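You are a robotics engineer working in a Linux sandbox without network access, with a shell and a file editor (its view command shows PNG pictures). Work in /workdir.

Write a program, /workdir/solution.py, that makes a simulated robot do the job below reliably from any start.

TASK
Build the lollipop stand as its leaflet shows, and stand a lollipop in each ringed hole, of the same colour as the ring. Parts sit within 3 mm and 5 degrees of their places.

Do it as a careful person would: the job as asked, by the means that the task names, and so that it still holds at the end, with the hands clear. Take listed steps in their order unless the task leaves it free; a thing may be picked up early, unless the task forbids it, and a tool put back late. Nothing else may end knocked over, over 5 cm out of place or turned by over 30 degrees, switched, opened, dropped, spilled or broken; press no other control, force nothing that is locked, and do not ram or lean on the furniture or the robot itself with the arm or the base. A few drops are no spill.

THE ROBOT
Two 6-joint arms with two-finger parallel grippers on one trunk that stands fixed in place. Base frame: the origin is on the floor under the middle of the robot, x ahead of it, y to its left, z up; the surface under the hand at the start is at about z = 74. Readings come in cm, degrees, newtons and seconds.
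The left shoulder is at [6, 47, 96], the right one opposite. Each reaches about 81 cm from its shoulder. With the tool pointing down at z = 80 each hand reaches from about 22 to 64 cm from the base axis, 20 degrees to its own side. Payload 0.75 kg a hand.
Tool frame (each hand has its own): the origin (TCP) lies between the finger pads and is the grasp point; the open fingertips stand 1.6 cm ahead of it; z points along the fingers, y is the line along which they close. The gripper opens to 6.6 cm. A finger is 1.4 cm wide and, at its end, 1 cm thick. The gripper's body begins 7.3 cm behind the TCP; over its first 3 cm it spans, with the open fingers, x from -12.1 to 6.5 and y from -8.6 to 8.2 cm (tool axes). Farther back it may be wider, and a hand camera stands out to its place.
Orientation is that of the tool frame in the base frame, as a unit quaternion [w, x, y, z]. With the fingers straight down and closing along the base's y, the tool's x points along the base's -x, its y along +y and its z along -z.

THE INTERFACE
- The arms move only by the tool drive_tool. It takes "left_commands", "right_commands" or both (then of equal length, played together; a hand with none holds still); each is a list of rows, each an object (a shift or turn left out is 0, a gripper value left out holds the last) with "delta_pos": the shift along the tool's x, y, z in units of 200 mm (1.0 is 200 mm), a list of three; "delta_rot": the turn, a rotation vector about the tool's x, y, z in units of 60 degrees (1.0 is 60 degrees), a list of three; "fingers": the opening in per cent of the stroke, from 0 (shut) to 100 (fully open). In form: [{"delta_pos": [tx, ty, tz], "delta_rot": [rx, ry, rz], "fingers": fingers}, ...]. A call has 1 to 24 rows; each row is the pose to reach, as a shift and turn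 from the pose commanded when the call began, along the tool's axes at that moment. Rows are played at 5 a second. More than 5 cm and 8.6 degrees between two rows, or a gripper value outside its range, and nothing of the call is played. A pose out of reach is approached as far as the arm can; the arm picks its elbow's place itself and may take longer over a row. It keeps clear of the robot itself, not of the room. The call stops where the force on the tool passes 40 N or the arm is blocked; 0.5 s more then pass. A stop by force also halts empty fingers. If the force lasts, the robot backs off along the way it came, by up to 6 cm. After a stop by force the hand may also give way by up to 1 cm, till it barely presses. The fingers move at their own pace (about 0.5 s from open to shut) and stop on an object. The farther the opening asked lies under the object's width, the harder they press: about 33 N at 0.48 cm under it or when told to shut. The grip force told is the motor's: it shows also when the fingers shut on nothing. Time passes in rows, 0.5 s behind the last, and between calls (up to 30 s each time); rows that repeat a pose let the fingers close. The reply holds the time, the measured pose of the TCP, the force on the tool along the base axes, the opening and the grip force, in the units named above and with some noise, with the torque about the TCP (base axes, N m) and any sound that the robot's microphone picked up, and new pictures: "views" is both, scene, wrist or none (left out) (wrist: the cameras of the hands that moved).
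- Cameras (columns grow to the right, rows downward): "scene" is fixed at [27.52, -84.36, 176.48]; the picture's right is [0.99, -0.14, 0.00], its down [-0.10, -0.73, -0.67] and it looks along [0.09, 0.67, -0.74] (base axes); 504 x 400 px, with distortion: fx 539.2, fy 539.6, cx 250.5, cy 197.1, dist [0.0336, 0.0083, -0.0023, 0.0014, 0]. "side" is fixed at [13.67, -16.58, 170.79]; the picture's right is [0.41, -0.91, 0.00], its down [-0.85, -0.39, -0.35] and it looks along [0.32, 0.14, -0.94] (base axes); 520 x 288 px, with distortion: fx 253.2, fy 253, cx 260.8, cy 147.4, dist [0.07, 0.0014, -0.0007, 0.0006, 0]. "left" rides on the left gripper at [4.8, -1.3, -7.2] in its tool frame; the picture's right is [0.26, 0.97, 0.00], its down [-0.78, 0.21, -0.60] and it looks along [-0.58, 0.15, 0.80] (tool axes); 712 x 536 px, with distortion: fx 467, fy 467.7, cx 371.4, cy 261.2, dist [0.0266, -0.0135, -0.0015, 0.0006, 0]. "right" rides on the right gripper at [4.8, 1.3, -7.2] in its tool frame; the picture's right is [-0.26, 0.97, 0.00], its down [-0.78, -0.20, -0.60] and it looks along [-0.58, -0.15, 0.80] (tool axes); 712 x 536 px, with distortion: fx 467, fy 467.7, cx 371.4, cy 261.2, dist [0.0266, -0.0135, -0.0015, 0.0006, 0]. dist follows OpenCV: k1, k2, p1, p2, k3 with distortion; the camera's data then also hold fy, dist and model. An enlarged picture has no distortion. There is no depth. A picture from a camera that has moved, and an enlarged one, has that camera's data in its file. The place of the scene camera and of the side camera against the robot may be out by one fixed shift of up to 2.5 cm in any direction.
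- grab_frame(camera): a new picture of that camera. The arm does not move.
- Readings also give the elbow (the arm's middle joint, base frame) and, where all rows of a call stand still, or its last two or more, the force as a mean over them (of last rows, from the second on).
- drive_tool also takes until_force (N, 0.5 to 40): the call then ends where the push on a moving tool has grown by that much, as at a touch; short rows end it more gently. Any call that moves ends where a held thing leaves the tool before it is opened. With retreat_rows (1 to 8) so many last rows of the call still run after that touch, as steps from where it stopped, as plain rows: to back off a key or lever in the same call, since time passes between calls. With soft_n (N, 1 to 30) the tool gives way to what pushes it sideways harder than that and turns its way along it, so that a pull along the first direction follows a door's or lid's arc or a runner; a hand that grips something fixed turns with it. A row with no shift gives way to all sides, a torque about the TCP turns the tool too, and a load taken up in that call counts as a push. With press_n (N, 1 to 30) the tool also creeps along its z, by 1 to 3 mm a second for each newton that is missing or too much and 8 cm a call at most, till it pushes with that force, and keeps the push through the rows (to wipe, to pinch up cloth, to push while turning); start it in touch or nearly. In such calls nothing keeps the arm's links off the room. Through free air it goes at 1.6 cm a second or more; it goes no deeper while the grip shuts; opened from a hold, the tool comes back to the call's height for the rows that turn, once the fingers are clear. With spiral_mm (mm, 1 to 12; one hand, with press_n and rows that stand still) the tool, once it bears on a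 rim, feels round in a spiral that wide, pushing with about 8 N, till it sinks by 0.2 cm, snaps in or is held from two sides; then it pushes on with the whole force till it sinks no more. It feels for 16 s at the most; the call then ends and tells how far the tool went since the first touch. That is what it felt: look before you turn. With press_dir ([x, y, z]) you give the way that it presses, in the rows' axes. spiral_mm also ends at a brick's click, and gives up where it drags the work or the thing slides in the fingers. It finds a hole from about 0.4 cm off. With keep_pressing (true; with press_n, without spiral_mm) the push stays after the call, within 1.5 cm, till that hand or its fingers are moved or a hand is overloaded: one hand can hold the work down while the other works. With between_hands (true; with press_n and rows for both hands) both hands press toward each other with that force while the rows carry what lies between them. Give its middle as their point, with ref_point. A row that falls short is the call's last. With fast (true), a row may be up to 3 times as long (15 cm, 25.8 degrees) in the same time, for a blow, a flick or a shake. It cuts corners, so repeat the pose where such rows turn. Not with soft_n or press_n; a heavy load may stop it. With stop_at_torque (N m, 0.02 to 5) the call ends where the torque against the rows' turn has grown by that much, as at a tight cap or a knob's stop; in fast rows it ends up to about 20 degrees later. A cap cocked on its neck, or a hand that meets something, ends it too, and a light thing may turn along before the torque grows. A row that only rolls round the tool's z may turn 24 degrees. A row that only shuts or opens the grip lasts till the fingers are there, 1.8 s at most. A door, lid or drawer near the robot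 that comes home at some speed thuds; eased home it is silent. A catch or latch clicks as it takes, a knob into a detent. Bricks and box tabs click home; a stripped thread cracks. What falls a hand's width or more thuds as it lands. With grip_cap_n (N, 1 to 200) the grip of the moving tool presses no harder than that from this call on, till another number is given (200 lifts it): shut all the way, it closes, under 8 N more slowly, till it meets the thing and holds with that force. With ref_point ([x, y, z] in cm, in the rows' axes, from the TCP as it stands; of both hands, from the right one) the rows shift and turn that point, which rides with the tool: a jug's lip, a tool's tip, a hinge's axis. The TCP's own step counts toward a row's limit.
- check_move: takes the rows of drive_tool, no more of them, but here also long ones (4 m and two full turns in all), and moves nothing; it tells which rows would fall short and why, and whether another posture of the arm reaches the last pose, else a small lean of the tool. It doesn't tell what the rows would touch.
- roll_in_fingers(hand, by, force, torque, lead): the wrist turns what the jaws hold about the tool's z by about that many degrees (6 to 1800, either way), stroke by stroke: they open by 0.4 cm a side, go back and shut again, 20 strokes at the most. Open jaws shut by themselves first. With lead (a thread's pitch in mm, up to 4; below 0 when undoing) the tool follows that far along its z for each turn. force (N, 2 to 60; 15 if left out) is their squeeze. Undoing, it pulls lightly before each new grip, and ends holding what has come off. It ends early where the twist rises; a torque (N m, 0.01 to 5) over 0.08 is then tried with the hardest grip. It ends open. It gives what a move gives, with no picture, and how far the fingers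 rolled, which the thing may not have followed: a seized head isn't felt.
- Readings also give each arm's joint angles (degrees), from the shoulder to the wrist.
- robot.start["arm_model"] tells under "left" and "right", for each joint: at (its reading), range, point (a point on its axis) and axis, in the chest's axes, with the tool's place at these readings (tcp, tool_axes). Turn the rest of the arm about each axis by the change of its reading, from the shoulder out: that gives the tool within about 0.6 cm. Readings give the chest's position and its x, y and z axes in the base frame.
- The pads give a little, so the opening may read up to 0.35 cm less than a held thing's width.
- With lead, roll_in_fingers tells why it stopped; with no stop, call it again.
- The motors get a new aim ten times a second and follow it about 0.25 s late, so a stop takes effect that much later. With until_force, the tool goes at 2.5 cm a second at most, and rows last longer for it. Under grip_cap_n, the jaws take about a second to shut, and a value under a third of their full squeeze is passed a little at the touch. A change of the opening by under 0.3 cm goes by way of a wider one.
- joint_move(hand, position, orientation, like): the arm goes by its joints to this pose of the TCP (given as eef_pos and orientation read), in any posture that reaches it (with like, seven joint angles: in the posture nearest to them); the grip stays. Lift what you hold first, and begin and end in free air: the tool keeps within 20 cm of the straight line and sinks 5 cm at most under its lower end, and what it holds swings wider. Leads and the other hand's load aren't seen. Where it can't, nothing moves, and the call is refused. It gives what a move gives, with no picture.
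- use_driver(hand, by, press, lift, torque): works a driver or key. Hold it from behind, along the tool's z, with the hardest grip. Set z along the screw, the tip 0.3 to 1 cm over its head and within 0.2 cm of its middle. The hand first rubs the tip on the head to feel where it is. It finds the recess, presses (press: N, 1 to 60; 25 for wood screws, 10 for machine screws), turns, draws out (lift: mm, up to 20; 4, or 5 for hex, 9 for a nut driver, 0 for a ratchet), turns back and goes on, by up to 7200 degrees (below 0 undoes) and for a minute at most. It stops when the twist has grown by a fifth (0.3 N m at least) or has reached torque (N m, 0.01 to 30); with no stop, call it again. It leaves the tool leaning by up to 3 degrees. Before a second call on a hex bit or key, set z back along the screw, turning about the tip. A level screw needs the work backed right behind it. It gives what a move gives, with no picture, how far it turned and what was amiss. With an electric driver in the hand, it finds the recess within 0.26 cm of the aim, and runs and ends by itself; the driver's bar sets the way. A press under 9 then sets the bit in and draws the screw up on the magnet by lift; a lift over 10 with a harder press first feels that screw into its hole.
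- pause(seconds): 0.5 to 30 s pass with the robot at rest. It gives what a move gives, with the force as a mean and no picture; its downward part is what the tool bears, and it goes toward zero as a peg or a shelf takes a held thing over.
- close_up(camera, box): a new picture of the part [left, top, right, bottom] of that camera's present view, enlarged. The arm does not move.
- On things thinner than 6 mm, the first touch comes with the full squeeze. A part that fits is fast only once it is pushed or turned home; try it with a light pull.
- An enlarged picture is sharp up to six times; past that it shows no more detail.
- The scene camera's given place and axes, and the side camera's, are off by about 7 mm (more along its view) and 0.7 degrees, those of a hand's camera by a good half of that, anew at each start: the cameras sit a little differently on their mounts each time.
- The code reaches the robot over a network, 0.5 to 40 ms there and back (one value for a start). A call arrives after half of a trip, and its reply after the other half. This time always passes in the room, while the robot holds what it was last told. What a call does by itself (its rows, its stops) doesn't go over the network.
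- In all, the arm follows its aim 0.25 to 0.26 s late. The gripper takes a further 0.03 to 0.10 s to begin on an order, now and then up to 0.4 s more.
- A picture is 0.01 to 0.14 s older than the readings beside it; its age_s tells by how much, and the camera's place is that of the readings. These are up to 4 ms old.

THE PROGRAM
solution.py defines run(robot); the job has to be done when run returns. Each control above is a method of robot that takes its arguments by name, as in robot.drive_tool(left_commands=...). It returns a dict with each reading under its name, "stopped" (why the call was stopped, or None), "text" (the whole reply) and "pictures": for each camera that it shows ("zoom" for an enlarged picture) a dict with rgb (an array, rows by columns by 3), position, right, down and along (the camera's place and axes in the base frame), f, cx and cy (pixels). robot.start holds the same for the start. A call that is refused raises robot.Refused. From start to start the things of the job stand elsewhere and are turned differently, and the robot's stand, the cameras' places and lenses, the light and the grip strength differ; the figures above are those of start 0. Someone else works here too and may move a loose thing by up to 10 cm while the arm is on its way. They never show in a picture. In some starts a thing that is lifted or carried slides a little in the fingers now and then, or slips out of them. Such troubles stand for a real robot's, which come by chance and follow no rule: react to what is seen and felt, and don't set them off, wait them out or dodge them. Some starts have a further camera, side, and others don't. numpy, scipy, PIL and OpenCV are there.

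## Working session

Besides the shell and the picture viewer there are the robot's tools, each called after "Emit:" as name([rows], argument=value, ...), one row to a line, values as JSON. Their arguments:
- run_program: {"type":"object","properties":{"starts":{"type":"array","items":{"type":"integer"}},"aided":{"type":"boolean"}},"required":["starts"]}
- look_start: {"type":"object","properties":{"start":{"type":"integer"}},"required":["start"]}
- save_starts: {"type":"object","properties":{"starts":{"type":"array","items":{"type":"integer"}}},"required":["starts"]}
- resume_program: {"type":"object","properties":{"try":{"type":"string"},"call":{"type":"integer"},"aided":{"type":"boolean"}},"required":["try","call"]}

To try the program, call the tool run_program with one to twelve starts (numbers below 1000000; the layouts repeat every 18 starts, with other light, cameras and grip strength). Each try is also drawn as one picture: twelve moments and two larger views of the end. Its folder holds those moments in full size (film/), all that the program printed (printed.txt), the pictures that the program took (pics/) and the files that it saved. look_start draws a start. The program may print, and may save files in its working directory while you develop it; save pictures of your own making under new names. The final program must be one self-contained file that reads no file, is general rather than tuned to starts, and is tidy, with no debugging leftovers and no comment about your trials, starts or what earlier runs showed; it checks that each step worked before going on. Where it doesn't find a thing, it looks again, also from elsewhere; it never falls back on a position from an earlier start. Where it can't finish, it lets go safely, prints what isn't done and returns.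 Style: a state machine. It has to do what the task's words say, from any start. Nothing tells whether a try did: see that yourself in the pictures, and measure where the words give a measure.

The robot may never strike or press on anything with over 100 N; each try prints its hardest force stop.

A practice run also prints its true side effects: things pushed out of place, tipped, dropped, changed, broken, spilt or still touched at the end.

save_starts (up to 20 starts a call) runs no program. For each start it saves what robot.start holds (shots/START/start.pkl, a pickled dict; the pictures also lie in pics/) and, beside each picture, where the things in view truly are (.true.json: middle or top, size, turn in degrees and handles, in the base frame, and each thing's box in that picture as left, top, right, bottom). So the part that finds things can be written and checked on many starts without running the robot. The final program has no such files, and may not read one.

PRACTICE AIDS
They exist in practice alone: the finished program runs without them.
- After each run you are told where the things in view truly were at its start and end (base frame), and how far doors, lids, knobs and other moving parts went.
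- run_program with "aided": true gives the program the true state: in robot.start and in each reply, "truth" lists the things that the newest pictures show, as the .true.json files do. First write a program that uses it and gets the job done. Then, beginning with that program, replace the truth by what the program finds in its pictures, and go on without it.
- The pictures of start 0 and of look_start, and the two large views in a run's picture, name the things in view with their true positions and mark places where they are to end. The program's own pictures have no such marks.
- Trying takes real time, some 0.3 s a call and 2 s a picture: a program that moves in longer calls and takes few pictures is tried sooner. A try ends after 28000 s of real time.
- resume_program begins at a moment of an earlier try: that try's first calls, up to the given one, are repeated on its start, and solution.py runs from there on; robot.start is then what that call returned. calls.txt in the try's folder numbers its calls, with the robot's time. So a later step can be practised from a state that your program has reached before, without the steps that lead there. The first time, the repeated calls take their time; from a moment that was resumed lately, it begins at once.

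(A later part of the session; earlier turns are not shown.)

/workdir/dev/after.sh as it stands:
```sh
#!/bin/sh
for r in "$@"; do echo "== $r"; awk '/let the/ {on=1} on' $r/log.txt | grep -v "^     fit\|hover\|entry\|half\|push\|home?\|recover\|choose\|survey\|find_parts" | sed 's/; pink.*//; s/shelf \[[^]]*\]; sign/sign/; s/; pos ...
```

```bash
cd /workdir; cat src/k_job.py
```

```text
# ---------------------------------------------------------------- the job

MOST_EFFORT, MOST_LOOKS, MOST_TRIES, MOST_LEAN = 60, 3, 4, 2.6
SLIDING = (0, 0, 1), (0.3, 0.3, 0)  # how far the stand may have turned and slid on the table
SURVEY = ((-13, 5), (-13, 18), (-12, 32), (1, 34), (12, 34), (22, 30), (11, 18), (12, 5))


def spread_out(postures, costs, count, taken):
    """Picks postures that are at ease and differ as much as they can, in a short order."""
    scale = np.array([25, 15, 20, 50, 25, 90])
    chosen = []
    for _ in range(count):
        distance = np.min([norm((postures - q) / scale) for q in [taken, *chosen]], 0)
        chosen.append(postures[np.argmax(distance - costs)])
    ordered = [taken]
    while chosen:
        ordered.append(chosen.pop(np.argmin([np.abs(q - ordered[-1]).max() for q in chosen])))
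    return ordered[1:]


class Job:
    """The state machine: each state is a method that returns the next one, or raises a Setback."""

    def __init__(self, robot):
        self.arms = [Arm(robot, 'right'), Arm(robot, 'left')]
        self.arms[1].other, self.arms[0].other = self.arms
        self.bench = Bench(self.arms)
        self.base = self.bench.base
        self.chance = np.random.default_rng(0)
        self.is_calibrated = False
        self.views, self.looks, self.leans = [], 0, []
        self.move, self.aim, self.before, self.postures, self.tries = None, None, None, [], 0

    def work(self, state):
        """Runs the states. It gives up after too many moves and setbacks without a further seat filled."""
        effort, most_filled = 0, 0
        while state and effort < MOST_EFFORT:
            try:
                state = state()
            except Setback as setback:
                print(f'Setback: {setback}.')
                state = self.recover
            effort += (state == self.choose) + 3 * (state == self.recover)
            if state == self.choose and self.bench.filled() > most_filled:
                effort, most_filled = 0, self.bench.filled()
        self.finish()

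    # -- getting about and looking

    def obstacles(self, arm):
        """What the arm must keep clear of. Until the table is mapped, it counts as covered with tall things."""
        solids = [arm.other.solid()]
        if self.base.pose is None:
            return solids + [ROBOT_BODY, table_top(16), block(WORLD, (50, 120), (-100, 100), (0, TABLE + 30))]
        if self.bench.table is None:
            solids += [block(self.base.pose, (14, 60), (-100, 100), (-3, 26)), table_top(14.5)]
        return solids + self.bench.solids()

    def park(self, arm):
        goal = arm.chain.joints(pose(tool_axes(0, 30, 0), (38, arm.side * 50, TABLE + 32)))
        goal[3:] = 0, 60, np.clip(arm.read[5], -120, 120)
        if np.abs(goal - arm.read)[:3].max() > 8:
            arm.travel(goal, self.obstacles(arm))

    def sight_postures(self, arm, target, distances, leans, rolls=(0, 180), steepest=50):
        poses = np.concatenate([arm.viewpoints(target, d, leans, rolls) for d in distances])
        slant = angle_between((poses @ arm.camera)[:, :3, 3] - target, UP)
        q, strain, room = arm.rate(poses, self.obstacles(arm) + [table_top(14.5)])
        good = (room > 2) & (slant < steepest)
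        return q[good], strain[good], slant[good]

    def look_at(self, arm, target, slant=0, points=None):
        """A view of a target from about this far off the vertical, showing as many of the points as it can."""
        q, strain, slants = self.sight_postures(arm, target, (34, 40, 46), np.arange(-15, 76, 10))
        if not len(q):
            return None
        costs = strain + np.abs(slants - slant) / 25 + np.abs(q - arm.read).max(1) / 120
        if points is not None:
            costs += 5 * (1 - arm.share_shown(arm.chain.tool(q), points, self.bench.things()))
        arm.travel(q[np.argmin(costs)], self.obstacles(arm), FULL_GAP, look=True)
        return arm.view()

    def look_around(self, arm):
        """Looks at each part of the table on the arm's side; each further round goes to other viewpoints."""
        for x, y in SURVEY:
            target = apply(self.base.pose, (x, arm.side * y, -Base.size[2]))
            around = target + [(0, 0, 0), (5, 0, 0), (-5, 0, 0), (0, 5, 0), (0, -5, 0)]
            if np.min(sum(view.shows(around, 45) for view in self.views)) < 3 + 2 * self.looks:
                aside = self.chance.uniform(-4, 4, 3) * [1, 1, 0] * bool(self.looks)
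                self.views += filter(None, [self.look_at(arm, target + aside, 15 * self.looks)])

    def look_at_stand(self, arm):
        """Two views of the stand, which bring its place up to date. If the base's rings are covered, its rim tells."""
        bench, base = self.bench, self.base
        boards = [board for board in (base, bench.shelf) if not bench.is_loose(board)]
        points = np.vstack([board.landmarks() for board in boards])
        targets = apply(base.pose, [(-2, -3, 7), (-2, 3, 7)])
        views = [view for target, slant in zip(targets, (45, 25)) if (view := self.look_at(arm, target, slant, points))]
        known, covariance = base.pose, doubt(0.01, 0.01) + doubt(*SLIDING)

        def fit_near(guess):
            bench.move_stand(base, guess)
            return fit_outline(bench.bare_outline(base, base.pose), views, base.pose, covariance, (20, 12, 8, 4, 3))

        finds = (fit.pose for view in views if (fit := find_board(base, view, known[2, 3])))
        fit = next(filter(base.is_seen, map(fit_near, itertools.chain([known], finds))), None) or fit_near(known)
        if fit.matched('rim') <= 20 or fit.share('rim') <= 0.4:
            raise Setback('the base is not where it was')
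        bench.move_stand(base, fit.pose)
        return views

    def close_views(self):
        """Views of the part to be taken, from near its grip and with the tool turned as for the grip."""
        arm, part = self.move.arm, self.move.part
        shifts = np.stack(grid((0, -3, 3, 6), (0, -2.5, 2.5, -5, 5), (-APPROACH, -8, -11)), -1)
        poses = part.pose @ inv(self.move.held) @ pose(p=shifts)
        q, strain, room = arm.rate(poses, self.obstacles(arm), FULL_GAP)
        strays, sizes = pose(p=np.stack(grid((-0.8, 0.8), (-0.8, 0.8), [0]), -1)), np.zeros(len(poses))
        for i in np.flatnonzero(room > 1):
            eye = (inv(part.pose) @ poses[i] @ arm.camera)[:3, 3]
            points = np.vstack([edge.points for edge in part.outline(eye)])
            shown = arm.pictures(poses[i] @ strays, apply(part.pose, points))
            flat = np.float32(points @ turn_onto(UP, unit(eye)))[shown.any(0), :2]
            sizes[i] = shown.mean() * math.sqrt(cv2.contourArea(cv2.convexHull(flat))) if len(flat) else 0
        if not sizes.any():
            arm.travel(arm.joints(poses[0]), self.obstacles(arm), self.move.hold.opening, look=True)
            yield arm.view()
            return
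        merits = np.where(sizes > 0, sizes / sizes.max() - 0.02 * norm(shifts) - 0.1 * np.minimum(strain, 5), -np.inf)
        for _ in range(MOST_LOOKS):
            best = np.argmax(merits)
            arm.travel(q[best], self.obstacles(arm), FULL_GAP, look=True)
            yield arm.view()
            merits -= 0.5 * (norm(shifts - shifts[best]) < 4)

    # -- states: getting to know the table

    def find_base(self):
        def views():
            yield from (arm.view() for arm in self.arms)
            for x, y in ((45, 0), (45, -20), (45, 20), (32, 0), (58, 0)):
                arm = self.arms[y > 0]
                self.park(arm.other)
                yield self.look_at(arm, np.array([x, y, TABLE]), self.chance.uniform(0, 30))
        for view in filter(None, views()):
            fit = find_board(self.base, view, TABLE + Base.size[2])
            if fit:
                self.base.pose = levelled(fit.pose)
                return self.calibrate_arms
        raise Setback('the base is not to be seen')

    def calibrate_arms(self):
        """Each camera views the base from many postures, which tells how far its arm's readings are out."""
        self.views, sightings = [], []
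        for arm in self.arms:
            self.park(arm.other)
            middle = apply(self.base.pose, (-1.5, 0, 0))
            q, strain, _ = self.sight_postures(arm, middle, (24, 30), np.arange(-10, 71, 10), range(-135, 181, 45), 40)
            for goal in spread_out(q, 0.7 * strain, 8, arm.read) if len(q) else ():
                arm.travel(goal, self.obstacles(arm), look=True)
                view = arm.view()
                self.views.append(view)
                fit = find_board(self.base, view, self.base.pose[2, 3])
                if fit:
                    sightings.append((view, Fit(view.local(fit.pose), fit.information, fit.counts)))
            if sum(view.arm == arm.name for view, _ in sightings) < 4:
                raise Setback(f'the {arm.name} camera has too few views of the base')
            self.base.pose, misfits = calibrate(self.arms, sightings, self.base.pose)
            dev_print(arm.name, misfits, arm.errors, self.base.pose[:3, 3], heading(self.base.pose[:3, 0]))
            if np.median(misfits) > 3:
                raise Setback(f'the views of the {arm.name} camera disagree')
            for view in self.views:
                viewer = self.arms[view.arm == 'left']
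                view.at = viewer.chain.tool(view.joints) @ viewer.camera
            self.look_around(arm)
        self.is_calibrated = True
        return self.find_parts

    def survey(self):
        for arm in self.arms:
            self.park(arm.other)
            if not self.views:
                self.views = self.look_at_stand(arm)
                self.bench.check_seats(self.views)
            self.look_around(arm)
        return self.find_parts

    def find_parts(self):
        self.bench.find_parts(self.views)
        self.looks += 1
        if self.bench.missing() and self.looks < MOST_LOOKS:
            return self.survey
        self.views, self.looks = [], 0
        return self.choose

    # -- states: moving one part

    def choose(self):
        self.move, self.postures, self.tries = None, [], 0
        if self.bench.filled() == len(self.bench.seats):
            return self.inspect
        move = self.bench.next_move()
        if not move < NO_MOVE:
            raise Setback('no part that is next in turn can be reached')
        self.move = move
        return self.approach

    def approach(self):
        """Takes a close look at the part and brings the open fingers before it."""
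        move = self.move
        arm, part, hinge = move.arm, move.part, pose(p=move.part.pose[:3, 3])
        self.park(arm.other)
        covariance = doubt((0.7, 0.7, 8), (0.4, 0.4, 0.1), inv(part.pose) @ hinge)
        fits = (part.refit([view], part.pose, covariance, hinge) for view in self.close_views())
        fit = next(filter(part.is_located, fits), None)
        if fit:
            part.pose, tool = fit.pose, fit.pose @ inv(move.held)
            if not np.isfinite(arm.access(tool[None], self.bench.solids(), move.hold.opening, -0.15)[0]):
                return self.choose
            arm.travel(arm.joints(tool @ shift(z=-APPROACH)), self.obstacles(arm), move.hold.opening, look=True)
            self.before = arm.view()
            last = fit_outline(part.outline, [self.before], part.pose, doubt(1, 0.15), (12, 8, 5, 4))
            if last.matched() > 0.4 * fit.share() * last.seen() - 6:
                return getattr(self, move.action)
        if self.bench.is_loose(part):
            part.pose = None
        raise Setback(f'the {part.name} is not where it was')

    def close_in(self):
        arm, tool = self.move.arm, self.move.part.pose @ inv(self.move.held)
        for _ in range(3):
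            if not arm.arrive(tool, -2.5 * tool[:3, 2]) or norm(arm.tool[:3, 3] - tool[:3, 3]) < 0.2:
                break
        dev_print('     miss', arm.tool[:3, 3] - tool[:3, 3], 'F', DEV['last'][arm.name + '_wrist_force'])
        if self.move.hold.dip:
            arm.glide(tool @ shift(z=self.move.hold.dip))
            dev_print('     dip', arm.tool[:3, 3] - tool[:3, 3], 'F', DEV['last'][arm.name + '_wrist_force'])
        return tool

    def nudge(self):
        """Pushes a part away from what it lies against. Only a lollipop's new place can be foreseen."""
        arm, part, sweep = self.move.arm, self.move.part, self.move.sweep
        tool = self.close_in()
        arm.glide(shift(z=max(arm.tool[2, 3] - tool[2, 3], 0) - self.move.hold.dip) @ tool @ shift(y=sweep))
        dev_print('     swept', inv(tool)[:3] @ arm.tool[:, 3], 'F', DEV['last'][arm.name + '_wrist_force'])
        arm.slide(shift(z=LIFT) @ arm.tool)
        if not isinstance(part, Lollipop):
            return self.survey
        part.pose = part.rolled(tool[:3, 1] * (sweep - math.copysign(0.5, sweep)))
        part.sink(self.bench.things(part))
        return self.choose

    def straighten(self):
        """Pushes the sign from its lean until its tab lies along one side of the slot, where friction holds it."""
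        move = self.move
        arm, tool = move.arm, move.part.pose @ inv(move.held)
        arm.slide(tool)
        for share in (0.2, 1):
            arm.arrive(tool @ shift(y=share * move.sweep), -0.7 * move.sweep * tool[:3, 1])
            dev_print('     miss', (inv(tool @ shift(y=share * move.sweep)) @ arm.tool)[:3, 3], move.sweep)
        move.part.pose = move.goal
        arm.slide(tool)
        arm.slide(tool @ shift(z=-APPROACH))
        return self.choose

    def grasp(self):
        move = self.move
        arm, part = move.arm, move.part
        part.pose = start = part.eased()
        tool = self.close_in()
        arm.set_gap(0)
        dev_print('     gap', arm.gap)
        if not move.hold.is_filled(arm.gap):
            raise Setback(f'the fingers missed the {part.name}')
        part.pose = None
        self.carry_as(part.settled(move.held, move.hold))
        arm.slide(shift(z=LIFT) @ arm.tool, look=bool(move.seat))
        self.check_grip()
        if move.seat:
            view, is_from_holder = arm.view(), isinstance(part, (Post, Sign)) and abs(start[2, 2]) > 0.9
            if is_from_holder and has_holder_risen(self.before, view, start[:3, 3]):
                arm.load = NO_LOAD
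                arm.slide(tool)
                raise Setback(f'the {part.name} is jammed in its holder')
            self.measure_held(view, (2, 4, 2), (0.3, 0.1, 0.3))
        return self.carry

    def check_grip(self):
        if not self.move.hold.is_filled(self.move.arm.gap):
            raise Setback(f'the {self.move.part.name} has slipped out of the fingers')

    def carry_as(self, held):
        spheres = self.move.part.spheres()
        self.move.held = self.aim = held
        self.move.arm.load = np.column_stack([apply(held, spheres[:, :3]), spheres[:, 3]])

    def fit_held(self, views, turn, slide):
        """Finds the held part in the tool frame; it may have turned and slid between the fingers by about so much."""
        arm, part, held = self.move.arm, self.move.part, self.move.held
        views = [view.in_frame(arm.tool) for view in views]
        self.check_grip()
        fit = part.refit(views, held, doubt(turn, slide, inv(held) @ shift(z=PAD)), pose(rx(-90), PAD * UP))
        if fit.matched() < 0.25 * fit.seen() - 3:
            raise Setback(f'the {part.name} is not in the hand as it was')
        return fit

    def measure_held(self, view, turn, slide):
        fit = self.fit_held([view], turn, slide)
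        self.carry_as(fit.pose)
        return fit

    def over_goal(self, height):
        """The tool's pose with the held part this high over its goal; the hand must have room there."""
        move = self.move
        tool = shift(z=height) @ move.goal @ inv(self.aim)
        room = clearance(*move.arm.spheres(move.arm.joints(tool), load=NO_LOAD), self.bench.solids())
        if room < -0.5 and move.part.resting is not None:
            raise Setback(f'the {move.part.name} has turned in the fingers')
        return tool

    def carry(self):
        move = self.move
        arm, tool = move.arm, self.over_goal(2.5 + move.part.depth * bool(move.seat))
        if move.seat and isinstance(move.part, Lollipop):
            tool = shift(z=-1) @ tool @ shift(z=-2)
        arm.travel(arm.joints(tool), self.obstacles(arm))
        self.check_grip()
        return self.line_up if move.seat else self.hand_over if move.onward else self.lay_down

    def hand_over(self):
        """The other hand takes the part from the one that holds it up."""
        offer, onward = self.move, self.move.onward
        giver, taker = offer.arm, onward.arm
        self.measure_held(giver.view(), (2, 8, 2), (0.5, 0.1, 0.5))
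        tool = giver.tool @ offer.held @ inv(onward.held)
        taker.travel(taker.joints(tool @ shift(z=-APPROACH)), self.obstacles(taker), onward.hold.opening)
        taker.arrive(tool, -2.5 * tool[:3, 2], learn=0)
        taker.set_gap(0)
        if not onward.hold.is_filled(taker.gap):
            taker.set_gap(onward.hold.opening)
            taker.slide(tool @ shift(z=-APPROACH))
            raise Setback(f'the {taker.name} hand missed the {offer.part.name}')
        self.move, giver.load = onward, NO_LOAD
        self.carry_as(onward.held)
        giver.set_gap(offer.hold.release)
        giver.slide(giver.tool @ shift(z=-APPROACH))
        self.park(giver)
        self.measure_held(taker.view(), (2, 8, 2), (0.6, 0.1, 0.6))
        return self.carry

    def lay_down(self):
        move = self.move
        move.arm.arrive(self.over_goal(0.1), 2 * UP)
        self.check_grip()
        self.bench.within_reach.add(move.part)
        return self.release

    def line_up(self):
        """Measures where the part and its seat are, and holds it over the seat."""
        move = self.move
        self.tries += 1
        if self.tries > MOST_TRIES:
            raise Setback(f'the {move.part.name} does not go into its seat')
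        if isinstance(move.part, Lollipop):
            self.sight_tip()
        else:
            move.arm.arrive(self.over_goal(move.part.depth + 1.0), 1.5 * UP, look=True)
            self.measure_held(move.arm.view(), (1, 4, 1), (0.3, 0.05, 0.3))
            self.postures = self.postures or self.lookouts()
            self.aim = self.fit_held(self.watch(2), 2, 0.3).pose
        for _ in range(5):
            move.arm.arrive(self.over_goal(move.part.depth + 0.6), 1.5 * UP)
            dev_note(self, 'hover')
            if norm(self.offsets()[:, :2]).max() < 0.12:
                break
        return self.insert

    def sight_tip(self):
        """Measures a lollipop and its hole by the hand's own camera, with the tip showing against the ring."""
        move = self.move
        arm, part = move.arm, move.part

        def from_hole(tool):
            eye, mouth = (tool @ arm.camera)[:3, 3], move.seat.entries()[0]
            ray = apply(tool @ move.held, -part.length * UP) - eye
            return eye + ray * (mouth[2] - eye[2]) / ray[2] - mouth

        for _ in range(4):
            tool = self.over_goal(part.depth + 1.5)
            beside = 0.9 * unit(tool[:3, 1] * [1, 1, 0]) * np.sign(arm.camera[1, 3])
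            arm.arrive(pose(p=beside - from_hole(tool)) @ tool, 1.5 * UP, look=True)
            view = arm.view()
            fit = self.measure_held(view, (2, 4, 2), (0.3, 0.05, 0.3))
            self.anchor(view, True)
            dev_print('     tip at', from_hole(arm.tool), 'beside', beside, 'pitch %.1f' % pitch(-move.held[:3, 2]), move.held[:3, 3])
            is_tip_seen = part.is_located(fit) and fit.matched('tip') >= 3 and fit.share('tip') > 0.6
            if is_tip_seen and norm(from_hole(arm.tool) - beside) < 0.3:
                return
        raise Setback(f'the tip of the {part.name} is not to be seen')

    def lookouts(self):
        """Two postures from which the free hand's camera sees the seat and the held part from different sides."""
        move = self.move
        arm, watcher, board = move.arm, move.arm.other, move.seat.board
        mouths = move.seat.entries()
        target = mouths.mean(0) + UP
        poses = np.concatenate([watcher.viewpoints(target, d, np.arange(-30, 91, 10), range(-135, 181, 45))
                                for d in (21, 27, 34)])
        eyes = (poses @ watcher.camera)[:, :3, 3]
        slant = angle_between(eyes - target, UP)
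        poses, eyes, slant = (values[(slant > 25) & (slant < 72)] for values in (poses, eyes, slant))
        tool = move.goal @ inv(move.held)
        sweep = [arm.solid(arm.joints(T)) for T in (tool, tool @ shift(z=-APPROACH))]
        q, strain, room = watcher.rate(poses, self.obstacles(watcher) + sweep)
        good = room > 3
        q, poses, eyes, costs = q[good], poses[good], eyes[good], strain[good] + ((slant[good] - 52) / 25) ** 2
        if not len(q):
            raise Setback(f'the {watcher.name} camera has no view of the seat')
        blockers = [Cloud(*arm.spheres(arm.read, load=NO_LOAD)), *self.bench.things(board)]
        outline = apply(arm.tool, arm.load[:, :3])
        outline = outline[norm(outline - arm.tool[:3, 3]) > 2.5]
        held = move.part.solids(arm.tool @ move.held)
        sights = (mouths + 0.5 * UP, blockers, 3), (board.landmarks(), blockers + held, 5), (outline, blockers, 3)
        for points, solids, weight in sights:
            costs += weight * (1 - watcher.share_shown(poses, points, solids))
        costs += (norm(eyes - target) / 30) ** 2
        apart = angle_between((eyes - target)[:, None], eyes - target)
        pairs = costs[:, None] + costs + (np.maximum(45 - apart, 0) / 15) ** 2 + cdist(q, q, 'chebyshev') / 200
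        return list(q[list(np.unravel_index(np.argmin(pairs), pairs.shape))])

    def watch(self, count):
        """Takes views from so many of the lookouts, the nearest first, and yields each at once."""
        watcher = self.move.arm.other
        for i, q in enumerate(sorted(self.postures, key=lambda q: np.abs(q - watcher.read).max())[:count]):
            if np.abs(q - watcher.read).max() > 4:
                watcher.travel(q, self.obstacles(watcher), FULL_GAP, look=True)
            yield self.anchor(watcher.view(), i == 0)

    def anchor(self, view, may_have_slid):
        """Sets a view right by the seat's board, after bringing the stand's place up to date if it may have slid."""
        board = self.move.seat.board
        covariance = doubt(0.15, 0.08) + may_have_slid * doubt(*SLIDING)
        outline = self.bench.bare_outline(board, board.pose)
        fit = fit_outline(outline, [view], board.pose, covariance, (24, 14, 8, 4, 3), 1.2)
        if fit.matched(*board.rings) < 18:
            raise Setback(f'the {board.name} is not where it was')
        if may_have_slid:
            self.move.goal = self.bench.move_stand(board, fit.pose) @ self.move.goal
        view.at = board.pose @ inv(fit.pose) @ view.at
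        return view

    def offsets(self):
        return self.move.seat.offsets(self.move.arm.tool @ self.aim, self.move.goal)

    def insert(self):
        """Lowers the part into its seat, with a light push and a wiggle where it catches."""
        move = self.move
        arm, part, tool, mouth = move.arm, move.part, self.over_goal(0), move.seat.entries().mean(0)
        arm.arrive(shift(z=part.depth - 0.4) @ tool, 1.5 * UP, learn=0)
        dev_note(self, 'entry')
        arm.bear(shift(z=part.depth / 3 + part.drop) @ tool, np.zeros((2, 3)), mouth)
        dev_note(self, 'half')
        for down, sideways in part.pushes:
            wiggle = rz(np.arange(0, 720 * bool(sideways), 60))[:, :, 0] * sideways
            arm.bear(shift(z=part.drop) @ tool, np.vstack([wiggle, np.zeros((2, 3))]) - down * UP, mouth)
            dev_note(self, f'push {down}')
            if self.offsets()[:, 2].max() < 0.1 + 2 * part.drop or norm(arm.force) > 20:
                break
        arm.bear(arm.tool, np.zeros((2, 3)), mouth)
        if self.offsets()[:, 2].max() < 0.8 and self.is_seen_in():
            return self.release
        arm.slide(shift(z=part.depth + 1.5 - self.offsets()[:, 2].min()) @ arm.tool)
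        return self.line_up

    def is_seen_in(self):
        """Whether the free hand's camera, if it watches, shows the held part down in its seat."""
        move, views = self.move, list(self.watch(1))
        fit = self.bench.sight(move.seat, move.part, move.arm.tool @ self.aim, views)
        return not views or self.bench.is_home(move.seat, move.part, fit, 0.8)

    def release(self):
        move = self.move
        arm = move.arm
        move.part.pose, arm.load = move.goal, NO_LOAD
        arm.set_gap(move.hold.release)
        tool = arm.tool
        arm.glide(tool @ shift(z=-2))
        arm.slide(tool @ shift(z=-APPROACH), look=bool(move.seat))
        return self.check if move.seat else self.choose

    def check(self):
        move = self.move
        move.seat.part, views = move.part, [move.arm.view()]
        views += self.watch(1)
        with contextlib.suppress(Setback):
            self.anchor(views[0], False)
        fit = self.bench.sight(move.seat, move.part, move.part.pose, views)
        if not self.bench.is_home(move.seat, move.part, fit):
            raise Setback(f'the {move.part.name} is not in its seat')
        return self.choose

    # -- states: putting things right, and ending

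    def recover(self):
        """Gets the hands clear after a setback. A part that is still held is carried on; else all is found anew."""
        move = self.move
        if not self.is_calibrated:
            return self.find_base
        if move and len(move.arm.load) and move.hold.is_filled(move.arm.gap):
            self.back_off(move.arm, shift(z=3) @ move.arm.tool)
            return self.regain
        if move:
            self.move, move.arm.load = None, NO_LOAD
            self.bench.failures.append(move)
            move.arm.set_gap(move.hold.opening)
            self.back_off(move.arm, move.arm.tool @ shift(z=-3))
        self.views = []
        return self.survey

    def back_off(self, arm, tool):
        if np.isfinite(arm.strain(arm.chain.joints(tool))) and tool[2, 3] < TABLE + 30:
            arm.slide(tool)

    def regain(self):
        """Finds the stand and the held part anew. After too many tries the part is laid down, to be taken afresh."""
        move, bench = self.move, self.bench
        self.tries += 1
        if self.tries <= MOST_TRIES:
            self.look_at_stand(move.arm.other)
            self.measure_held(move.arm.view(), (2, 8, 2), (0.6, 0.05, 0.6))
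        self.park(move.arm.other)
        take, onward = Take(move.arm, move.part, move.hold, move.held[None], np.zeros(1)), NO_MOVE
        is_usable = self.tries <= MOST_TRIES and np.isfinite(move.part.grip_cost(take.helds)[0])
        if move.seat and (is_usable or move.part.resting is None):
            onward, self.tries = bench.setting(take, move.seat, bench.solids()), self.tries % MOST_TRIES
        if not onward < NO_MOVE and move.part.resting is not None:
            bench.failures.append(move)
            onward = bench.laying(take, *bench.spots(move.part))
        if not onward < NO_MOVE:
            onward = bench.letting_go(move)
        if not onward < NO_MOVE:
            raise Setback(f'there is no place for the {move.part.name}')
        self.move, self.aim, self.postures = onward, onward.held, []
        return self.carry

    def inspect(self):
        self.views = []
        for arm in self.arms:
            self.park(arm.other)
            self.views += self.look_at_stand(arm)
        self.bench.check_seats(self.views)
        if self.bench.filled() < len(self.bench.seats):
            return self.survey
        self.leans.append(self.bench.lean(self.views))
        dev_print('     lean', self.leans)
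        if abs(self.leans[-1]) < min(MOST_LEAN, 1.9 + 0.15 * len(self.leans)) or len(self.leans) > 2 * MOST_TRIES:
            return None
        move = self.bench.straightening(self.leans[-1] + 0.3 * np.sum(np.sign(self.leans)))
        self.move = move if move < NO_MOVE else None
        return self.move and self.approach

    def finish(self):
        """Lets go of what is still held, takes the hands clear and tells what is not done."""
        for arm in self.arms:
            with contextlib.suppress(Setback):
                if len(arm.load):
                    move = self.bench.letting_go(self.move)
                    if move < NO_MOVE:
                        arm.travel(arm.joints(move.goal @ inv(move.held)), self.obstacles(arm))
                    arm.load = NO_LOAD
                if self.move and self.move.arm is arm:
                    arm.set_gap(min(arm.gap + 1.1, FULL_GAP))
                    self.back_off(arm, arm.tool @ shift(z=-APPROACH))
                self.park(arm)
        empty = [seat.name for seat in self.bench.seats if seat.part is None]
        print('Not in place: ' + ', '.join(empty) + '.' if empty else 'The stand is built and filled.')
        if self.leans and abs(self.leans[-1]) >= MOST_LEAN:
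            print(f'The sign still leans by {abs(self.leans[-1]):.0f} degrees.')


def run(robot):
    job = Job(robot)
    job.work(job.find_base)
```

```bash
cd /workdir; cat src/h_plan.py
```

```text
# ---------------------------------------------------------------- planning

WORLD = np.eye(4)
ROBOT_BODY = block(WORLD, (-30, 18), (-60, 60), (0, 83.5))
DETOUR, NUDGE = 5.0, 4.0  # the costs of laying a part down on the way, and of pushing it aside
MEETING = (42, 0, TABLE + 34)  # where one hand may pass a part to the other


def table_top(height):
    return block(WORLD, (10, 120), (-100, 100), (0, TABLE + height))


@dataclass(eq=False)
class Seat:
    """A place on a board, the points where the part goes in, the parts that may go there, and the one that is there."""
    name: str
    board: Board
    place: np.ndarray
    mouths: list
    takers: list
    part: Part = None

    def entries(self):
        return apply(self.board.pose, self.mouths)

    def offsets(self, at, home):
        """How far a part is from its home, at each point where it goes in."""
        return apply(at @ inv(home), self.entries()) - self.entries()


@dataclass
class Take:
    """The ways in which an arm can take a part by a hold: the part's poses in the tool, and their costs."""
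    arm: Arm
    part: Part
    hold: Hold
    helds: np.ndarray
    costs: np.ndarray

    def only(self, rows):
        return Take(self.arm, self.part, self.hold, self.helds[rows], self.costs[rows])


@dataclass(order=True)
class Move:
    """An arm takes a part, held at a pose in its tool, to a goal: in a seat, on the table, or in the air, from
    where the other arm's onward move goes on.

    Instead it may nudge or straighten the part, by sweeping the fingers along their closing line.
    """
    cost: float
    arm: Arm = field(default=None, compare=False)
    part: Part = field(default=None, compare=False)
    hold: Hold = field(default=None, compare=False)
    held: np.ndarray = field(default=None, compare=False)
    goal: np.ndarray = field(default=None, compare=False)
    seat: Seat = field(default=None, compare=False)
    action: str = field(default='grasp', compare=False)
    sweep: float = field(default=0.0, compare=False)
    onward: 'Move' = field(default=None, compare=False)


NO_MOVE = Move(np.inf)


def is_above_table(tools, gap):
    spheres = hand_spheres(gap)
    return np.min(apply(tools, spheres[:, :3])[..., 2] - spheres[:, 3], -1) > TABLE - 0.3


class Bench:
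    """What is known of the things on the table, and the choice of the next move."""

    def __init__(self, arms):
        self.arms = arms
        self.base, self.shelf, self.sign = base, shelf, sign = Base('base'), Shelf('shelf'), Sign('sign')
        self.posts = [Post('post'), Post('post')]
        lollipops = {colour: Lollipop(colour) for colour in (*shelf.rings, *base.rings, 'brown')}
        self.lollipops = list(lollipops.values())
        self.parts = [base, shelf, sign, *self.posts, *self.lollipops]
        pins = [(*xy, 2 * Post.half + Post.pin) for xy in base.holes]
        slot = [(shelf.slot[0], y, 0) for y in (-Sign.half_tab, Sign.half_tab)]
        self.steps = [
            [Seat('post', base, shift(*xy, Post.half), [(*xy, 0)], self.posts) for xy in base.holes],
            [Seat('shelf', base, shift(base.holes[0][0], 0, 2 * Post.half + shelf.size[2]), pins, [shelf])],
            [Seat('sign', shelf, shift(*shelf.slot, Sign.tab - Sign.depth), slot, [sign])],
            *([Seat(lollipops[colour].name, board, shift(*xy, Lollipop.length - Lollipop.depth), [(*xy, 0)],
                    [lollipops[colour]]) for colour, xy in board.rings.items()] for board in (shelf, base))]
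        self.seats = [seat for step in self.steps for seat in step]
        self.table, self.clutter, self.marked = None, [], None
        self.within_reach, self.failures = set(), []

    def is_loose(self, part):
        return part is not self.base and all(seat.part is not part for seat in self.seats)

    def is_at_hand(self, part):
        return part.pose is not None and self.is_loose(part)

    def filled(self):
        return sum(seat.part is not None for seat in self.seats)

    def missing(self):
        return [part for part in self.parts if part.pose is None]

    def home(self, seat):
        """Where a seat's part is to be, also while the shelf is not yet up."""
        if self.is_loose(seat.board):
            return self.home(self.steps[1][0]) @ seat.place
        return seat.board.pose @ seat.place

    def move_stand(self, board, seen):
        """Shifts the base and all that is built on it over the table, so that a board comes to where it was seen."""
        turn = rz(heading(seen[:3, 0]) - heading(board.pose[:3, 0]))
        change = pose(turn, (seen[:3, 3] - turn @ board.pose[:3, 3]) * [1, 1, 0])
        for part in self.parts:
            if not self.is_loose(part):
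                part.pose = change @ part.pose
        return change

    def find_parts(self, views):
        """Maps the table and finds all that is loose on it, but for a part that is known to be half in its seat."""
        self.table, self.clutter, self.within_reach = TableMap(self.base.pose, views), [], set()
        for part in self.parts:
            if self.is_loose(part) and not self.is_at_a_seat(part):
                part.pose = None

        def is_free(point):
            return clearance(point[None], 0, [*self.things(), self.table.leaflet]) > 0.3
        for part in self.missing():
            if part in (self.shelf, self.sign):
                part.pose = (find_shelf if part is self.shelf else find_sign)(part, self.table).pose
            else:
                part.pose = (find_post if part in self.posts else find_lollipop)(part, self.table, is_free).pose
        if self.sign.is_standing():
            self.table.align_holder(self.sign.eased())
        self.clutter, self.marked = self.table.clutter(self.things())
        for lollipop in filter(self.is_at_hand, self.lollipops):
            lollipop.sink(self.things(lollipop))

    def bare_outline(self, part, at):
        """A part's outline at a pose, without what the other things hide of it."""
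        solids = self.things(part)

        def outline(eye):
            edges = part.outline(eye)
            points = apply(at, np.vstack([edge.points for edge in edges]))
            hidden = ~is_in_sight(apply(at, [eye]), points, solids)[0]
            return list(map(Edge.without, edges, np.split(hidden, np.cumsum([len(edge.points) for edge in edges]))))
        return outline

    def sight(self, seat, part, at, views):
        """Fits a part that is thought to be in a seat, at about this pose."""
        mouth, outline = inv(at) @ pose(p=seat.entries().mean(0)), self.bare_outline(part, at)
        leans = pose(rx([0, 3.5, -3.5, 0, 0]) @ ry([0, 0, 0, 3.5, -3.5]))
        fits = (fit_outline(outline, views, at, doubt(2.5, (0.1, 0.1, 0.5), mouth), (22, 14, 9, 6, 4), start=start)
                for start in at @ mouth @ leans @ inv(mouth))
        return max(fits, key=Fit.matched)

    def is_home(self, seat, part, fit, most_rise=0.4):
        """Whether a fit shows the part upright and all the way down in its seat."""
        home = self.home(seat) @ part.turns
        home = home[np.argmin(norm(rotvec((inv(home) @ fit.pose)[:, :3, :3])))]
        offsets, tilt = seat.offsets(fit.pose, home), angle_between(fit.pose[:3, 2], home[:3, 2])
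        dev_print('     home?', seat.name, offsets.ravel(), tilt)
        return part.is_seen(fit) and tilt < 8 and norm(offsets[:, :2]).max() < 0.8 and offsets[:, 2].max() < most_rise

    def check_seats(self, views):
        """Checks the seated parts that bear nothing else, from the top down; one that is amiss counts as loose."""
        for seat in reversed(self.seats):
            part = seat.part
            bearing = self.posts * (not self.is_loose(self.shelf)) + [other.board for other in self.seats if other.part]
            if part and part not in bearing:
                part.pose = self.home(seat)
                fit = self.sight(seat, part, part.pose, views)
                if fit.seen() >= part.telling and not self.is_home(seat, part, fit):
                    part.pose, seat.part = fit.pose if part.is_seen(fit) else None, None

    def lean(self, views):
        """By how many degrees the sign leans backward in its slot."""
        seat = self.steps[2][0]
        fit = self.sight(seat, self.sign, self.home(seat), views)
        return 90 - angle_between(fit.pose[:3, 2], self.shelf.pose[:3, 0])

    def is_at_a_seat(self, part):
        return part.pose is not None and any(norm(part.pose[:3, 3] - self.home(seat)[:3, 3]) < 2
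                                             for seat in self.seats if part in seat.takers)

    def solids(self, *without, filled=()):
        return [ROBOT_BODY, table_top(-0.4), *self.things(*without, filled=filled)]

    def things(self, *without, filled=()):
        """All that is on the table, but for some parts, and as if some more seats were filled."""
        coming = [seat for seat in filled if seat.part is None]
        gone = [*without, *(part for seat in coming for part in seat.takers if self.is_loose(part))]
        solids = [s for part in self.parts if part.pose is not None and part not in gone for s in part.solids()]
        return self.clutter + solids + [s for seat in coming for s in seat.takers[0].solids(self.home(seat))]

    def takes(self, part, at, hold, solids, for_seat=False):
        """How each arm can take a part at a pose by a hold."""
        helds = part.grips(at, hold)
        lean = angle_between(helds[:, 2, :3] @ at[:3, :3].T, -UP)
        costs = hold.cost + (part.grip_cost(helds) if for_seat else (lean / 40) ** 2)
        near = [solid for solid in solids if solid.distance(at[None, :3, 3])[0] < 12]
        tools, tips, body = at @ inv(helds), hand_spheres(hold.opening)[:12], part.spheres()
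        settled = apply(tools @ part.settled(helds, hold), body[:, :3])
        least = min(clearance(apply(at, body[:, :3]), body[:, 3], near), 0) - 0.3
        usable = (np.isfinite(costs) & (clearance(apply(tools, tips[:, :3]), tips[:, 3], near) > 0.1)
                  & (clearance(settled, body[:, 3], near) > least))
        for arm in self.arms:
            take = Take(arm, part, hold, helds[usable], costs[usable])
            take.costs += self.mishaps(take) + arm.access(tools[usable], solids + part.solids(at), hold.opening)
            if np.isfinite(take.costs).any():
                yield take.only(np.isfinite(take.costs))

    def mishaps(self, take):
        """An extra cost for the grips that are like one that has failed."""
        return sum(1.5 * (norm(to_twist(inv(failed.held) @ take.helds) / [8, 8, 8, 1, 1, 1]) < 1.5)
                   for failed in self.failures if failed.part is take.part and failed.arm is take.arm and len(take.helds))

    def taking_cost(self, part, at, holds, solids):
        return min((take.costs.min() for hold in holds for take in self.takes(part, at, hold, solids)), default=np.inf)

    def setting(self, take, seat, solids):
        """The best of these ways to hold a part, for bringing it into its seat."""
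        order = np.argsort(take.costs)
        kinds = np.round(np.column_stack([12 * take.helds[order, :3, 2], take.helds[order, :3, 3]]))
        if isinstance(take.part, Rod):
            take = take.only(order[np.unique(kinds, axis=0, return_index=True)[1]])
        goals = self.home(seat) @ take.part.turns
        costs = take.costs[:, None] + np.zeros(len(goals))
        cost, (i, j) = take.arm.cheapest(shift(z=take.part.drop) @ goals @ inv(take.helds)[:, None], costs,
                                         solids + take.part.solids(goals[0]), take.hold.release)
        return Move(cost, take.arm, take.part, take.hold, take.helds[i], goals[j], seat)

    def laying(self, take, spots, spot_costs):
        """The best of these ways to hold a part, for laying it down on one of the spots."""
        part, helds = take.part, take.part.settled(take.helds, take.hold)
        tools = shift(z=TABLE) @ part.resting @ part.turns @ inv(helds)[:, None]
        tilts = np.abs(tools[..., 2, 1]) + (tools[..., 2, 2] > -0.3)
        pairs = np.arange(len(tools)), np.argmin(tilts, 1)
        rows = np.flatnonzero((tilts[pairs] < 0.1) & is_above_table(tools[pairs], take.hold.release))
        rows = rows[np.argsort(take.costs[rows])[:60]]
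        if not len(rows) or not len(spots):
            return NO_MOVE
        goals = spots[:, None] @ part.turns[pairs[1][rows]]
        cost, (i, j) = take.arm.cheapest(goals @ inv(helds[rows]), spot_costs[:, None] + take.costs[rows],
                                         self.solids(part), take.hold.release)
        return Move(cost + DETOUR, take.arm, part, take.hold, take.helds[rows[j]], goals[i, j])

    def letting_go(self, move):
        """The move that brings a held part, turned as it is, just above a bare place on the table."""
        arm, part = move.arm, move.part
        centres, radii = arm.spheres(arm.read)
        points = self.table.points[6:-6:4, 6:-6:4].reshape(-1, 3)
        points = points[clearance(points[:, None], 0, self.things(part) + [self.marked]) > 5]
        tools = pose(arm.tool[:3, :3], points + (arm.tool[2, 3] - np.min(centres[:, 2] - radii)) * UP)
        cost, (i,) = arm.cheapest(tools, norm(points - arm.tool[:3, 3]) / 40, self.solids(part), move.hold.release)
        return Move(cost, arm, part, move.hold, move.held, tools[i] @ move.held)

    def spots(self, part):
        """Poses in which a part could lie on bare table, and what the lack of room around each costs."""
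        points = self.table.points[6:-6:5, 6:-6:5].reshape(-1, 1, 3)
        spots = (pose(rz(np.arange(0, 360, 20)), points) @ part.resting).reshape(-1, 4, 4)
        spheres = part.spheres()
        centres = apply(spots, spheres[:, :3])
        room = clearance(centres, spheres[:, 3], self.things(part) + [self.marked])
        good = (room > 1.5) & self.table.covers(centres, 2).all(1)
        spots, room = spots[good], room[good]
        away = norm(spots[:, :2, 3] - self.base.pose[:2, 3]) / 40
        tried = sum(norm(spots[:, :3, 3] - move.goal[:3, 3]) < 10 for move in self.failures if not move.seat)
        return spots, np.clip(4 - room, 0, 4) ** 2 / 8 + away ** 2 + 2 * tried

    def onward(self, part, seat, spots, solids):
        """For each spot, the cost of taking a part from there into its seat."""
        rest, hold = shift(z=TABLE) @ part.resting, part.holds[0]
        helds = part.grips(rest, hold)
        costs = np.where(is_above_table(rest @ inv(helds), hold.opening), part.grip_cost(helds), np.inf)
        best = np.full(len(spots), np.inf)
        for arm in self.arms:
            take = Take(arm, part, hold, helds, costs)
            for move in sorted(self.setting(take.only([i]), seat, solids) for i in np.argsort(costs)[:12])[:3]:
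                if move < NO_MOVE:
                    best = np.minimum(best, move.cost + arm.access(spots @ inv(move.held), solids, hold.opening))
        return best

    def direct(self, part, seat):
        """The best move of a part straight into its seat."""
        solids = self.solids(part)
        return min((self.setting(take, seat, solids) for hold in part.holds if hold.for_seat
                    for take in self.takes(part, part.pose, hold, solids, True)), default=NO_MOVE)

    def staged(self, part, seat, filled=()):
        """The best move that lays a part where it can be taken well for its seat, once some more seats are filled."""
        best = NO_MOVE
        if part.resting is not None:
            spots, costs = self.spots(part)
            costs += self.onward(part, seat, spots, self.solids(part, filled=filled))
            spots, costs = spots[np.isfinite(costs)], costs[np.isfinite(costs)]
            for hold in part.holds:
                if len(spots) and DETOUR + costs.min() + hold.cost + 1 < best.cost:
                    takes = self.takes(part, part.pose, hold, self.solids(part))
                    best = min([best, *(self.laying(take, spots, costs) for take in takes)])
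        return best

    def handing(self, part, seat):
        """The best move that takes up a fallen part and offers it to the other hand, to bring into its seat."""
        solids, firm, best = self.solids(part), part.holds[0], NO_MOVE
        offers = pose(Rotation.random(3000, np.random.default_rng(0)).as_matrix(), MEETING)
        helds = part.grips(self.home(seat), firm)
        onwards = {arm.other: self.setting(Take(arm, part, firm, helds, part.grip_cost(helds)), seat, solids)
                   for arm in self.arms}
        for take in (take for hold in part.holds for take in self.takes(part, part.pose, hold, solids)):
            onward = onwards[take.arm]
            if onward < NO_MOVE:
                giving, taking = hand_spheres(take.hold.release), hand_spheres(firm.opening)
                room = clearance(apply(onward.held @ inv(take.helds), giving[:, :3]), giving[:, 3],
                                 [Cloud(taking[:, :3], taking[:, 3])])
                take.costs += np.where(room > 0.8, np.maximum(2.5 - room, 0), np.inf)
                costs = onward.cost + onward.arm.access(offers @ inv(onward.held), solids, firm.opening)
                for i in np.argsort(take.costs)[:10]:
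                    cost, (j,) = take.arm.cheapest(offers @ inv(take.helds[i]), costs + take.costs[i], solids,
                                                   take.hold.release)
                    best = min(best, Move(cost, take.arm, part, take.hold, take.helds[i], offers[j], onward=onward))
        return best

    def nudge(self, part):
        """The best sweep of the fingertips that pushes a lying part to where it can be taken."""
        hold, solids, body = part.nudging, self.solids(part), part.spheres()
        lean, flip, height = grid(np.arange(-42, 43, 6), (1, -1), (0.3, 0.9))
        least = min(clearance(apply(part.pose, body[:, :3]), body[:, 3], solids), 0.3) - 0.2
        moves = []
        for starts, azimuth, sweep, goal in part.nudges():
            if clearance(apply(goal, body[:, :3]), body[:, 3], solids) > least:
                way, R = rz(azimuth)[:, 0], tool_axes(azimuth - 90 * flip, lean, 180)
                lift = height + np.abs(R[:, 2]) @ (0.7, 0, 0.5)
                tools = pose(R, starts[:, None] + lift[:, None] * UP - 1.1 * R[:, :, 2])
                costs = np.array([arm.access(tools, solids + part.solids(), hold.opening)
                                  + arm.access(pose(p=sweep * way) @ tools, solids, hold.opening) for arm in self.arms])
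                costs = (costs + height + sweep / 4 + (lean / 40) ** 2) / 2
                costs += 3 * max(3.4 - clearance(goal[None, :3, 3], 0, self.things(part)), 0)
                i, j, k = np.unravel_index(np.argmin(costs), costs.shape)
                moves.append(Move(costs.min(), self.arms[i], part, hold, inv(tools[j, k]) @ part.pose, goal,
                                  action='nudge', sweep=sweep * (way @ R[k, :, 1])))
        moves = [move for move in sorted(moves)[:16] if move < NO_MOVE]
        for move in moves:
            move.cost += NUDGE + min(self.taking_cost(part, move.goal, part.holds[:4], solids), 15)
        return min(moves, default=NO_MOVE)

    def straightening(self, lean):
        """The best sweep of one finger that pushes the top of the leaning sign a little past upright."""
        sign, hold, home = self.sign, self.sign.straddle, self.home(self.steps[2][0])
        sign.pose, sweep = home @ sign.pivot @ pose(ry(lean)) @ inv(sign.pivot), -2.0 * np.sign(lean)
        start = home @ shift(x=np.sign(sweep) * ((hold.opening - hold.width) / 2 + 0.18) - sweep)
        moves = []
        for take in self.takes(sign, start, hold, self.solids(sign), True):
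            held = take.helds[np.argmin(take.costs)]
            moves.append(Move(take.costs.min(), take.arm, sign, hold, held @ inv(start) @ sign.pose, home,
                              action='straighten', sweep=sweep * held[1, 0]))
        return min(moves, default=NO_MOVE)

    def best(self, part, seat):
        move = self.direct(part, seat)
        return move if move.cost < DETOUR else min(move, self.staged(part, seat))

    def clearing(self, stand):
        """A move that lays out a lollipop which would be hard to take once the stand is up, if there is one."""
        stuck = []
        for seat in self.seats:
            part = seat.takers[0]
            if part in self.lollipops and self.is_at_hand(part) and part not in self.within_reach:
                solids = self.solids(part, filled=stand)
                if not self.is_behind(part) and self.taking_cost(part, part.pose, part.holds[:1], solids) < 1.5:
                    self.within_reach.add(part)
                    continue
                move = self.staged(part, seat, stand)
                if move < NO_MOVE:
                    return move
                stuck.append(part)
        return min(map(self.nudge, stuck), default=NO_MOVE)

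    def next_move(self):
        """The next move in the leaflet's order."""
        empty = [seat for seat in self.seats if seat.part is None]
        stand = [seat for seat in empty if seat.takers[0] not in self.lollipops]
        step = next(step for step in self.steps if empty[0] in step)
        due = {seat: list(filter(self.is_at_hand, seat.takers)) for seat in step if seat in empty}

        def moves():
            if stand:
                yield self.clearing(stand)
            for seat, parts in due.items():
                yield min((self.best(part, seat) for part in parts), default=NO_MOVE)
            for seat, parts in due.items():
                yield from (self.handing(part, seat) for part in parts if not isinstance(part, Rod))
                yield from map(self.nudge, parts)
        return next((move for move in moves() if move < NO_MOVE), NO_MOVE)

    def is_behind(self, part):
        x, y, _ = apply(inv(self.base.pose), part.pose[:3, 3])
        return x > 0 and abs(y) < Base.size[1] / 2 + 5
```

```bash
cd /workdir; dev/after.sh runs/052_start2 runs/052_start14 runs/052_start7; cat dev/near.py | head -40; cat dev/drop.py dev/drop2.py dev/kinds.py
```

```text
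== runs/052_start2
Setback: let the post fall in row 8 at [ 54. -11. 88.].| sign [ 58.1 -33.3 76.5]|[91 237s] approach ('post', 'right', 13.1, array([ 40.58, -34.77]), 'h3')|[95 261s] grasp | miss [-0.05 0.08 0.03] F [-3.9, -2.9, 1.6]| gap 0.85|[99 268s] carry |[100 271s] lay_down |[101 273s] release |[104 279s] approach ('post', 'right', 1.3, 'seat', 'h0')|[107 290s] grasp | miss [0.04 0.35 0.24] F [0.0, 1.0, 0.7]| gap 1.79|[112 298s] carry |[114 308s] line_up |[118 320s] insert |[125 331s] release |[128 337s] check |[129 337s] approach ('post', 'right', 13.1, array([ 40.58, -34.77]), 'h3')|Setback: the post is not where it was.| sign [ 55.2 -16.5 75.9]|[153 392s] approach ('post', 'right', 2.2, 'seat', 'h0')|[156 430s] grasp | miss [-0.12 0.12 0.06] F [-4.1, -0.1, 1.7]| gap 1.81|[159 435s] carry |[161 442s] line_up |[168 467s] insert |[173 472s] release |[176 478s] check |[177 478s] approach ('shelf', 'right', 1.0, 'seat', 'h0')|[180 488s] grasp | miss [0.03 0.17 0.08] F [0.9, -0.2, 1.9]| gap 4.71| !! 

== runs/052_start14
Setback: let the post fall in row 8 at [50. -7. 88.].| sign [ 47.8 -33.4 76.4]|[107 277s] approach ('post', 'right', 0.6, 'seat', 'h0')|[110 297s] grasp | miss [-0.11 -0.11 -0.08] F [0.1, -0.5, 1.6]| gap 1.82|[113 302s] carry |[114 306s] line_up |[120 326s] insert |[125 331s] release |[128 338s] check |[129 338s] approach ('post', 'right', 10.8, array([ 29.87, -37.59]), 'h2')|[133 350s] grasp | miss [-0.13 -0.15 -0. ] F [0.8, -0.5, 0.4]| gap 1.84|[136 355s] carry |[137 360s] lay_down |[138 362s] release |[141 368s] approach ('post', 'right', 1.7, 'seat', 'h0')|[143 371s] grasp | miss [-0.03 0.06 0.23] F [0.5, 0.9, 0.1]| gap 1.82|[148 379s] carry |[150 388s] line_up |[155 404s] insert |[160 410s] release |[163 415s] check |[164 415s] approach ('shelf',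 'right', 1.1, 'seat', 'h0')|[167 426s] grasp | miss [ 0.05 -0.1 -0. ] F [-1.8, -1.1, 1.4]| gap 4.7| !! 171 heard thud, thud, thud, thud|Setback: let the shelf fall in row 4 at [48. -8. 92.].| sign [ 47.7 -33.5 76.4]| sign [ 47.7 -33.5 76.

== runs/052_start7
Setback: let the post fall in row 29 at [50. -9. 85.].| sign [ 56.8 -23.5 76.5]|[97 246s] approach ('post', 'right', 14.2, array([ 37.17, -29.59]), 'h2')|[100 268s] grasp | miss [0.01 0.12 0.15] F [-3.4, -3.4, 1.0]| gap 1.86|[103 273s] carry |[104 277s] lay_down |[105 280s] release |[108 285s] approach ('post', 'right', 1.5, 'seat', 'h0')|[110 288s] grasp | miss [-0.28 0.18 0.29] F [-2.1, 1.9, 2.6]| gap 1.82|[114 294s] carry |[116 302s] line_up |[122 321s] insert |[128 329s] release |[131 335s] check |[132 335s] approach ('shelf', 'right', 1.7, 'seat', 'h0')|[136 350s] grasp | miss [0.04 0.1 0.1 ] F [-0.3, 0.0, 1.0]| gap 4.74| !! 142 heard thud|Setback: let the shelf fall in row 24 at [ 45. -0. 102.].| sign [ 56.8 -23.5 76.4]|[160 403s] approach ('shelf', 'right', 7.3, array([42., 0.]), 'h3')|Setback: the shelf is not where it was.| shelf MISSING; sign [ 56.8 -23.5 76.3]| sign [ 56.8 -23.5 76.3]|[196 506s] approach ('shelf', 'left', 6.6, array([37.37, -7.73]), 'nudge8.0')|Setback: the 

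"""near.py COLS WIDTH RUN:x,y,z[:c0,c1] ... : the nearest late views that show a point, cropped"""
from devlib import *
ims=[]
for a in sys.argv[3:]:
    r,p,*c=a.split(':'); p=np.array(eval(p),float); D=run_views(r)
    D=[d for d in D if eval(c[0])[0]<=d['call']<=eval(c[0])[1]] if c else D[-16:]
    V=showing([open_view(d) for d in D],p,3)
    V=sorted(V,key=lambda v:np.abs(v.project(p)-v.centre).max())[:1]
    for v in V:
        u=v.project(p); h=int(467*16/norm(v.at[:3,3]-p)); im=cv2.getRectSubPix(bgr(v),(2*h,int(1.52*h)),tuple(map(float,u)))
        im=cv2.resize(im,(520,395),interpolation=cv2.INTER_CUBIC); cv2.putText(im,f"{r[4:]} c{v.call}",(4,22),0,0.7,(0,255,255),2); ims.append(im)
mont(ims,'/workdir/v/m.png',int(sys.argv[1]),int(sys.argv[2]))

import random
DROPS = globals().get('DROPS', ['post', 'shelf', 'sign']); _rnd = random.Random()
_carry = Job.carry
def carry(self):
    move = self.move; arm = move.arm; name = move.part.name
    if name in DROPS and move.seat and (name != 'post' or self.bench.filled() or _rnd.random() < 0.5):
        DROPS.remove(name)
        tool = shift(z=2.5 + move.part.depth) @ move.goal @ inv(move.held)
        steps = arm.divide([arm.command, *arm.route(arm.joints(tool), self.obstacles(arm), arm.gap)])
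        k = _rnd.randrange(0, len(steps)); steps = steps[:k + 3]
        for first in range(0, len(steps), 24):
            part = steps[first:first + 24]
            twists = to_twist(inv(arm.order_for(arm.command)) @ arm.order_for(part))
            rows = [{'delta_pos': (x[3:] / 20).tolist(), 'delta_rot': (x[:3] / 60).tolist()} for x in twists]
            if first <= k < first + 24: rows[k - first]['fingers'] = float(100 * (arm.gap + 0.9) / FULL_GAP)
            r = arm.call(arm.robot.drive_tool, **{arm.name + '_commands': rows}); arm.command = part[-1]
            if r['stopped']: arm.command, arm.in_step = arm.read, False; break
        raise Setback(f'let the {name} fall in row {k} at {(arm.tool @ move.held)[:3, 3].round(0)}')
    return _carry(self)
Job.carry = carry
def _stop(job, name):
    DEV['rec'] = DEV.get('rec', 0) + (name == 'recover')
    return DEV['rec'] >= 8 or name == 'choose' and (not DROPS and (STOP_AT is None or job.bench.filled() >= STOP_AT))
STOP_AT = globals().get('STOP_AT')
DEV['stop'] = _stop

DROPS = list(KINDS)
def _stop(job, name):
    DEV['rec'] = DEV.get('rec', 0) + (name == 'recover')
    if DROPS: DEV['f0'] = job.bench.filled()
    return DEV['rec'] >= 7 or name == 'choose' and job.bench.filled() > DEV['f0'] and not DROPS
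DEV['stop'] = _stop
KINDS = ['post', 'shelf']
```

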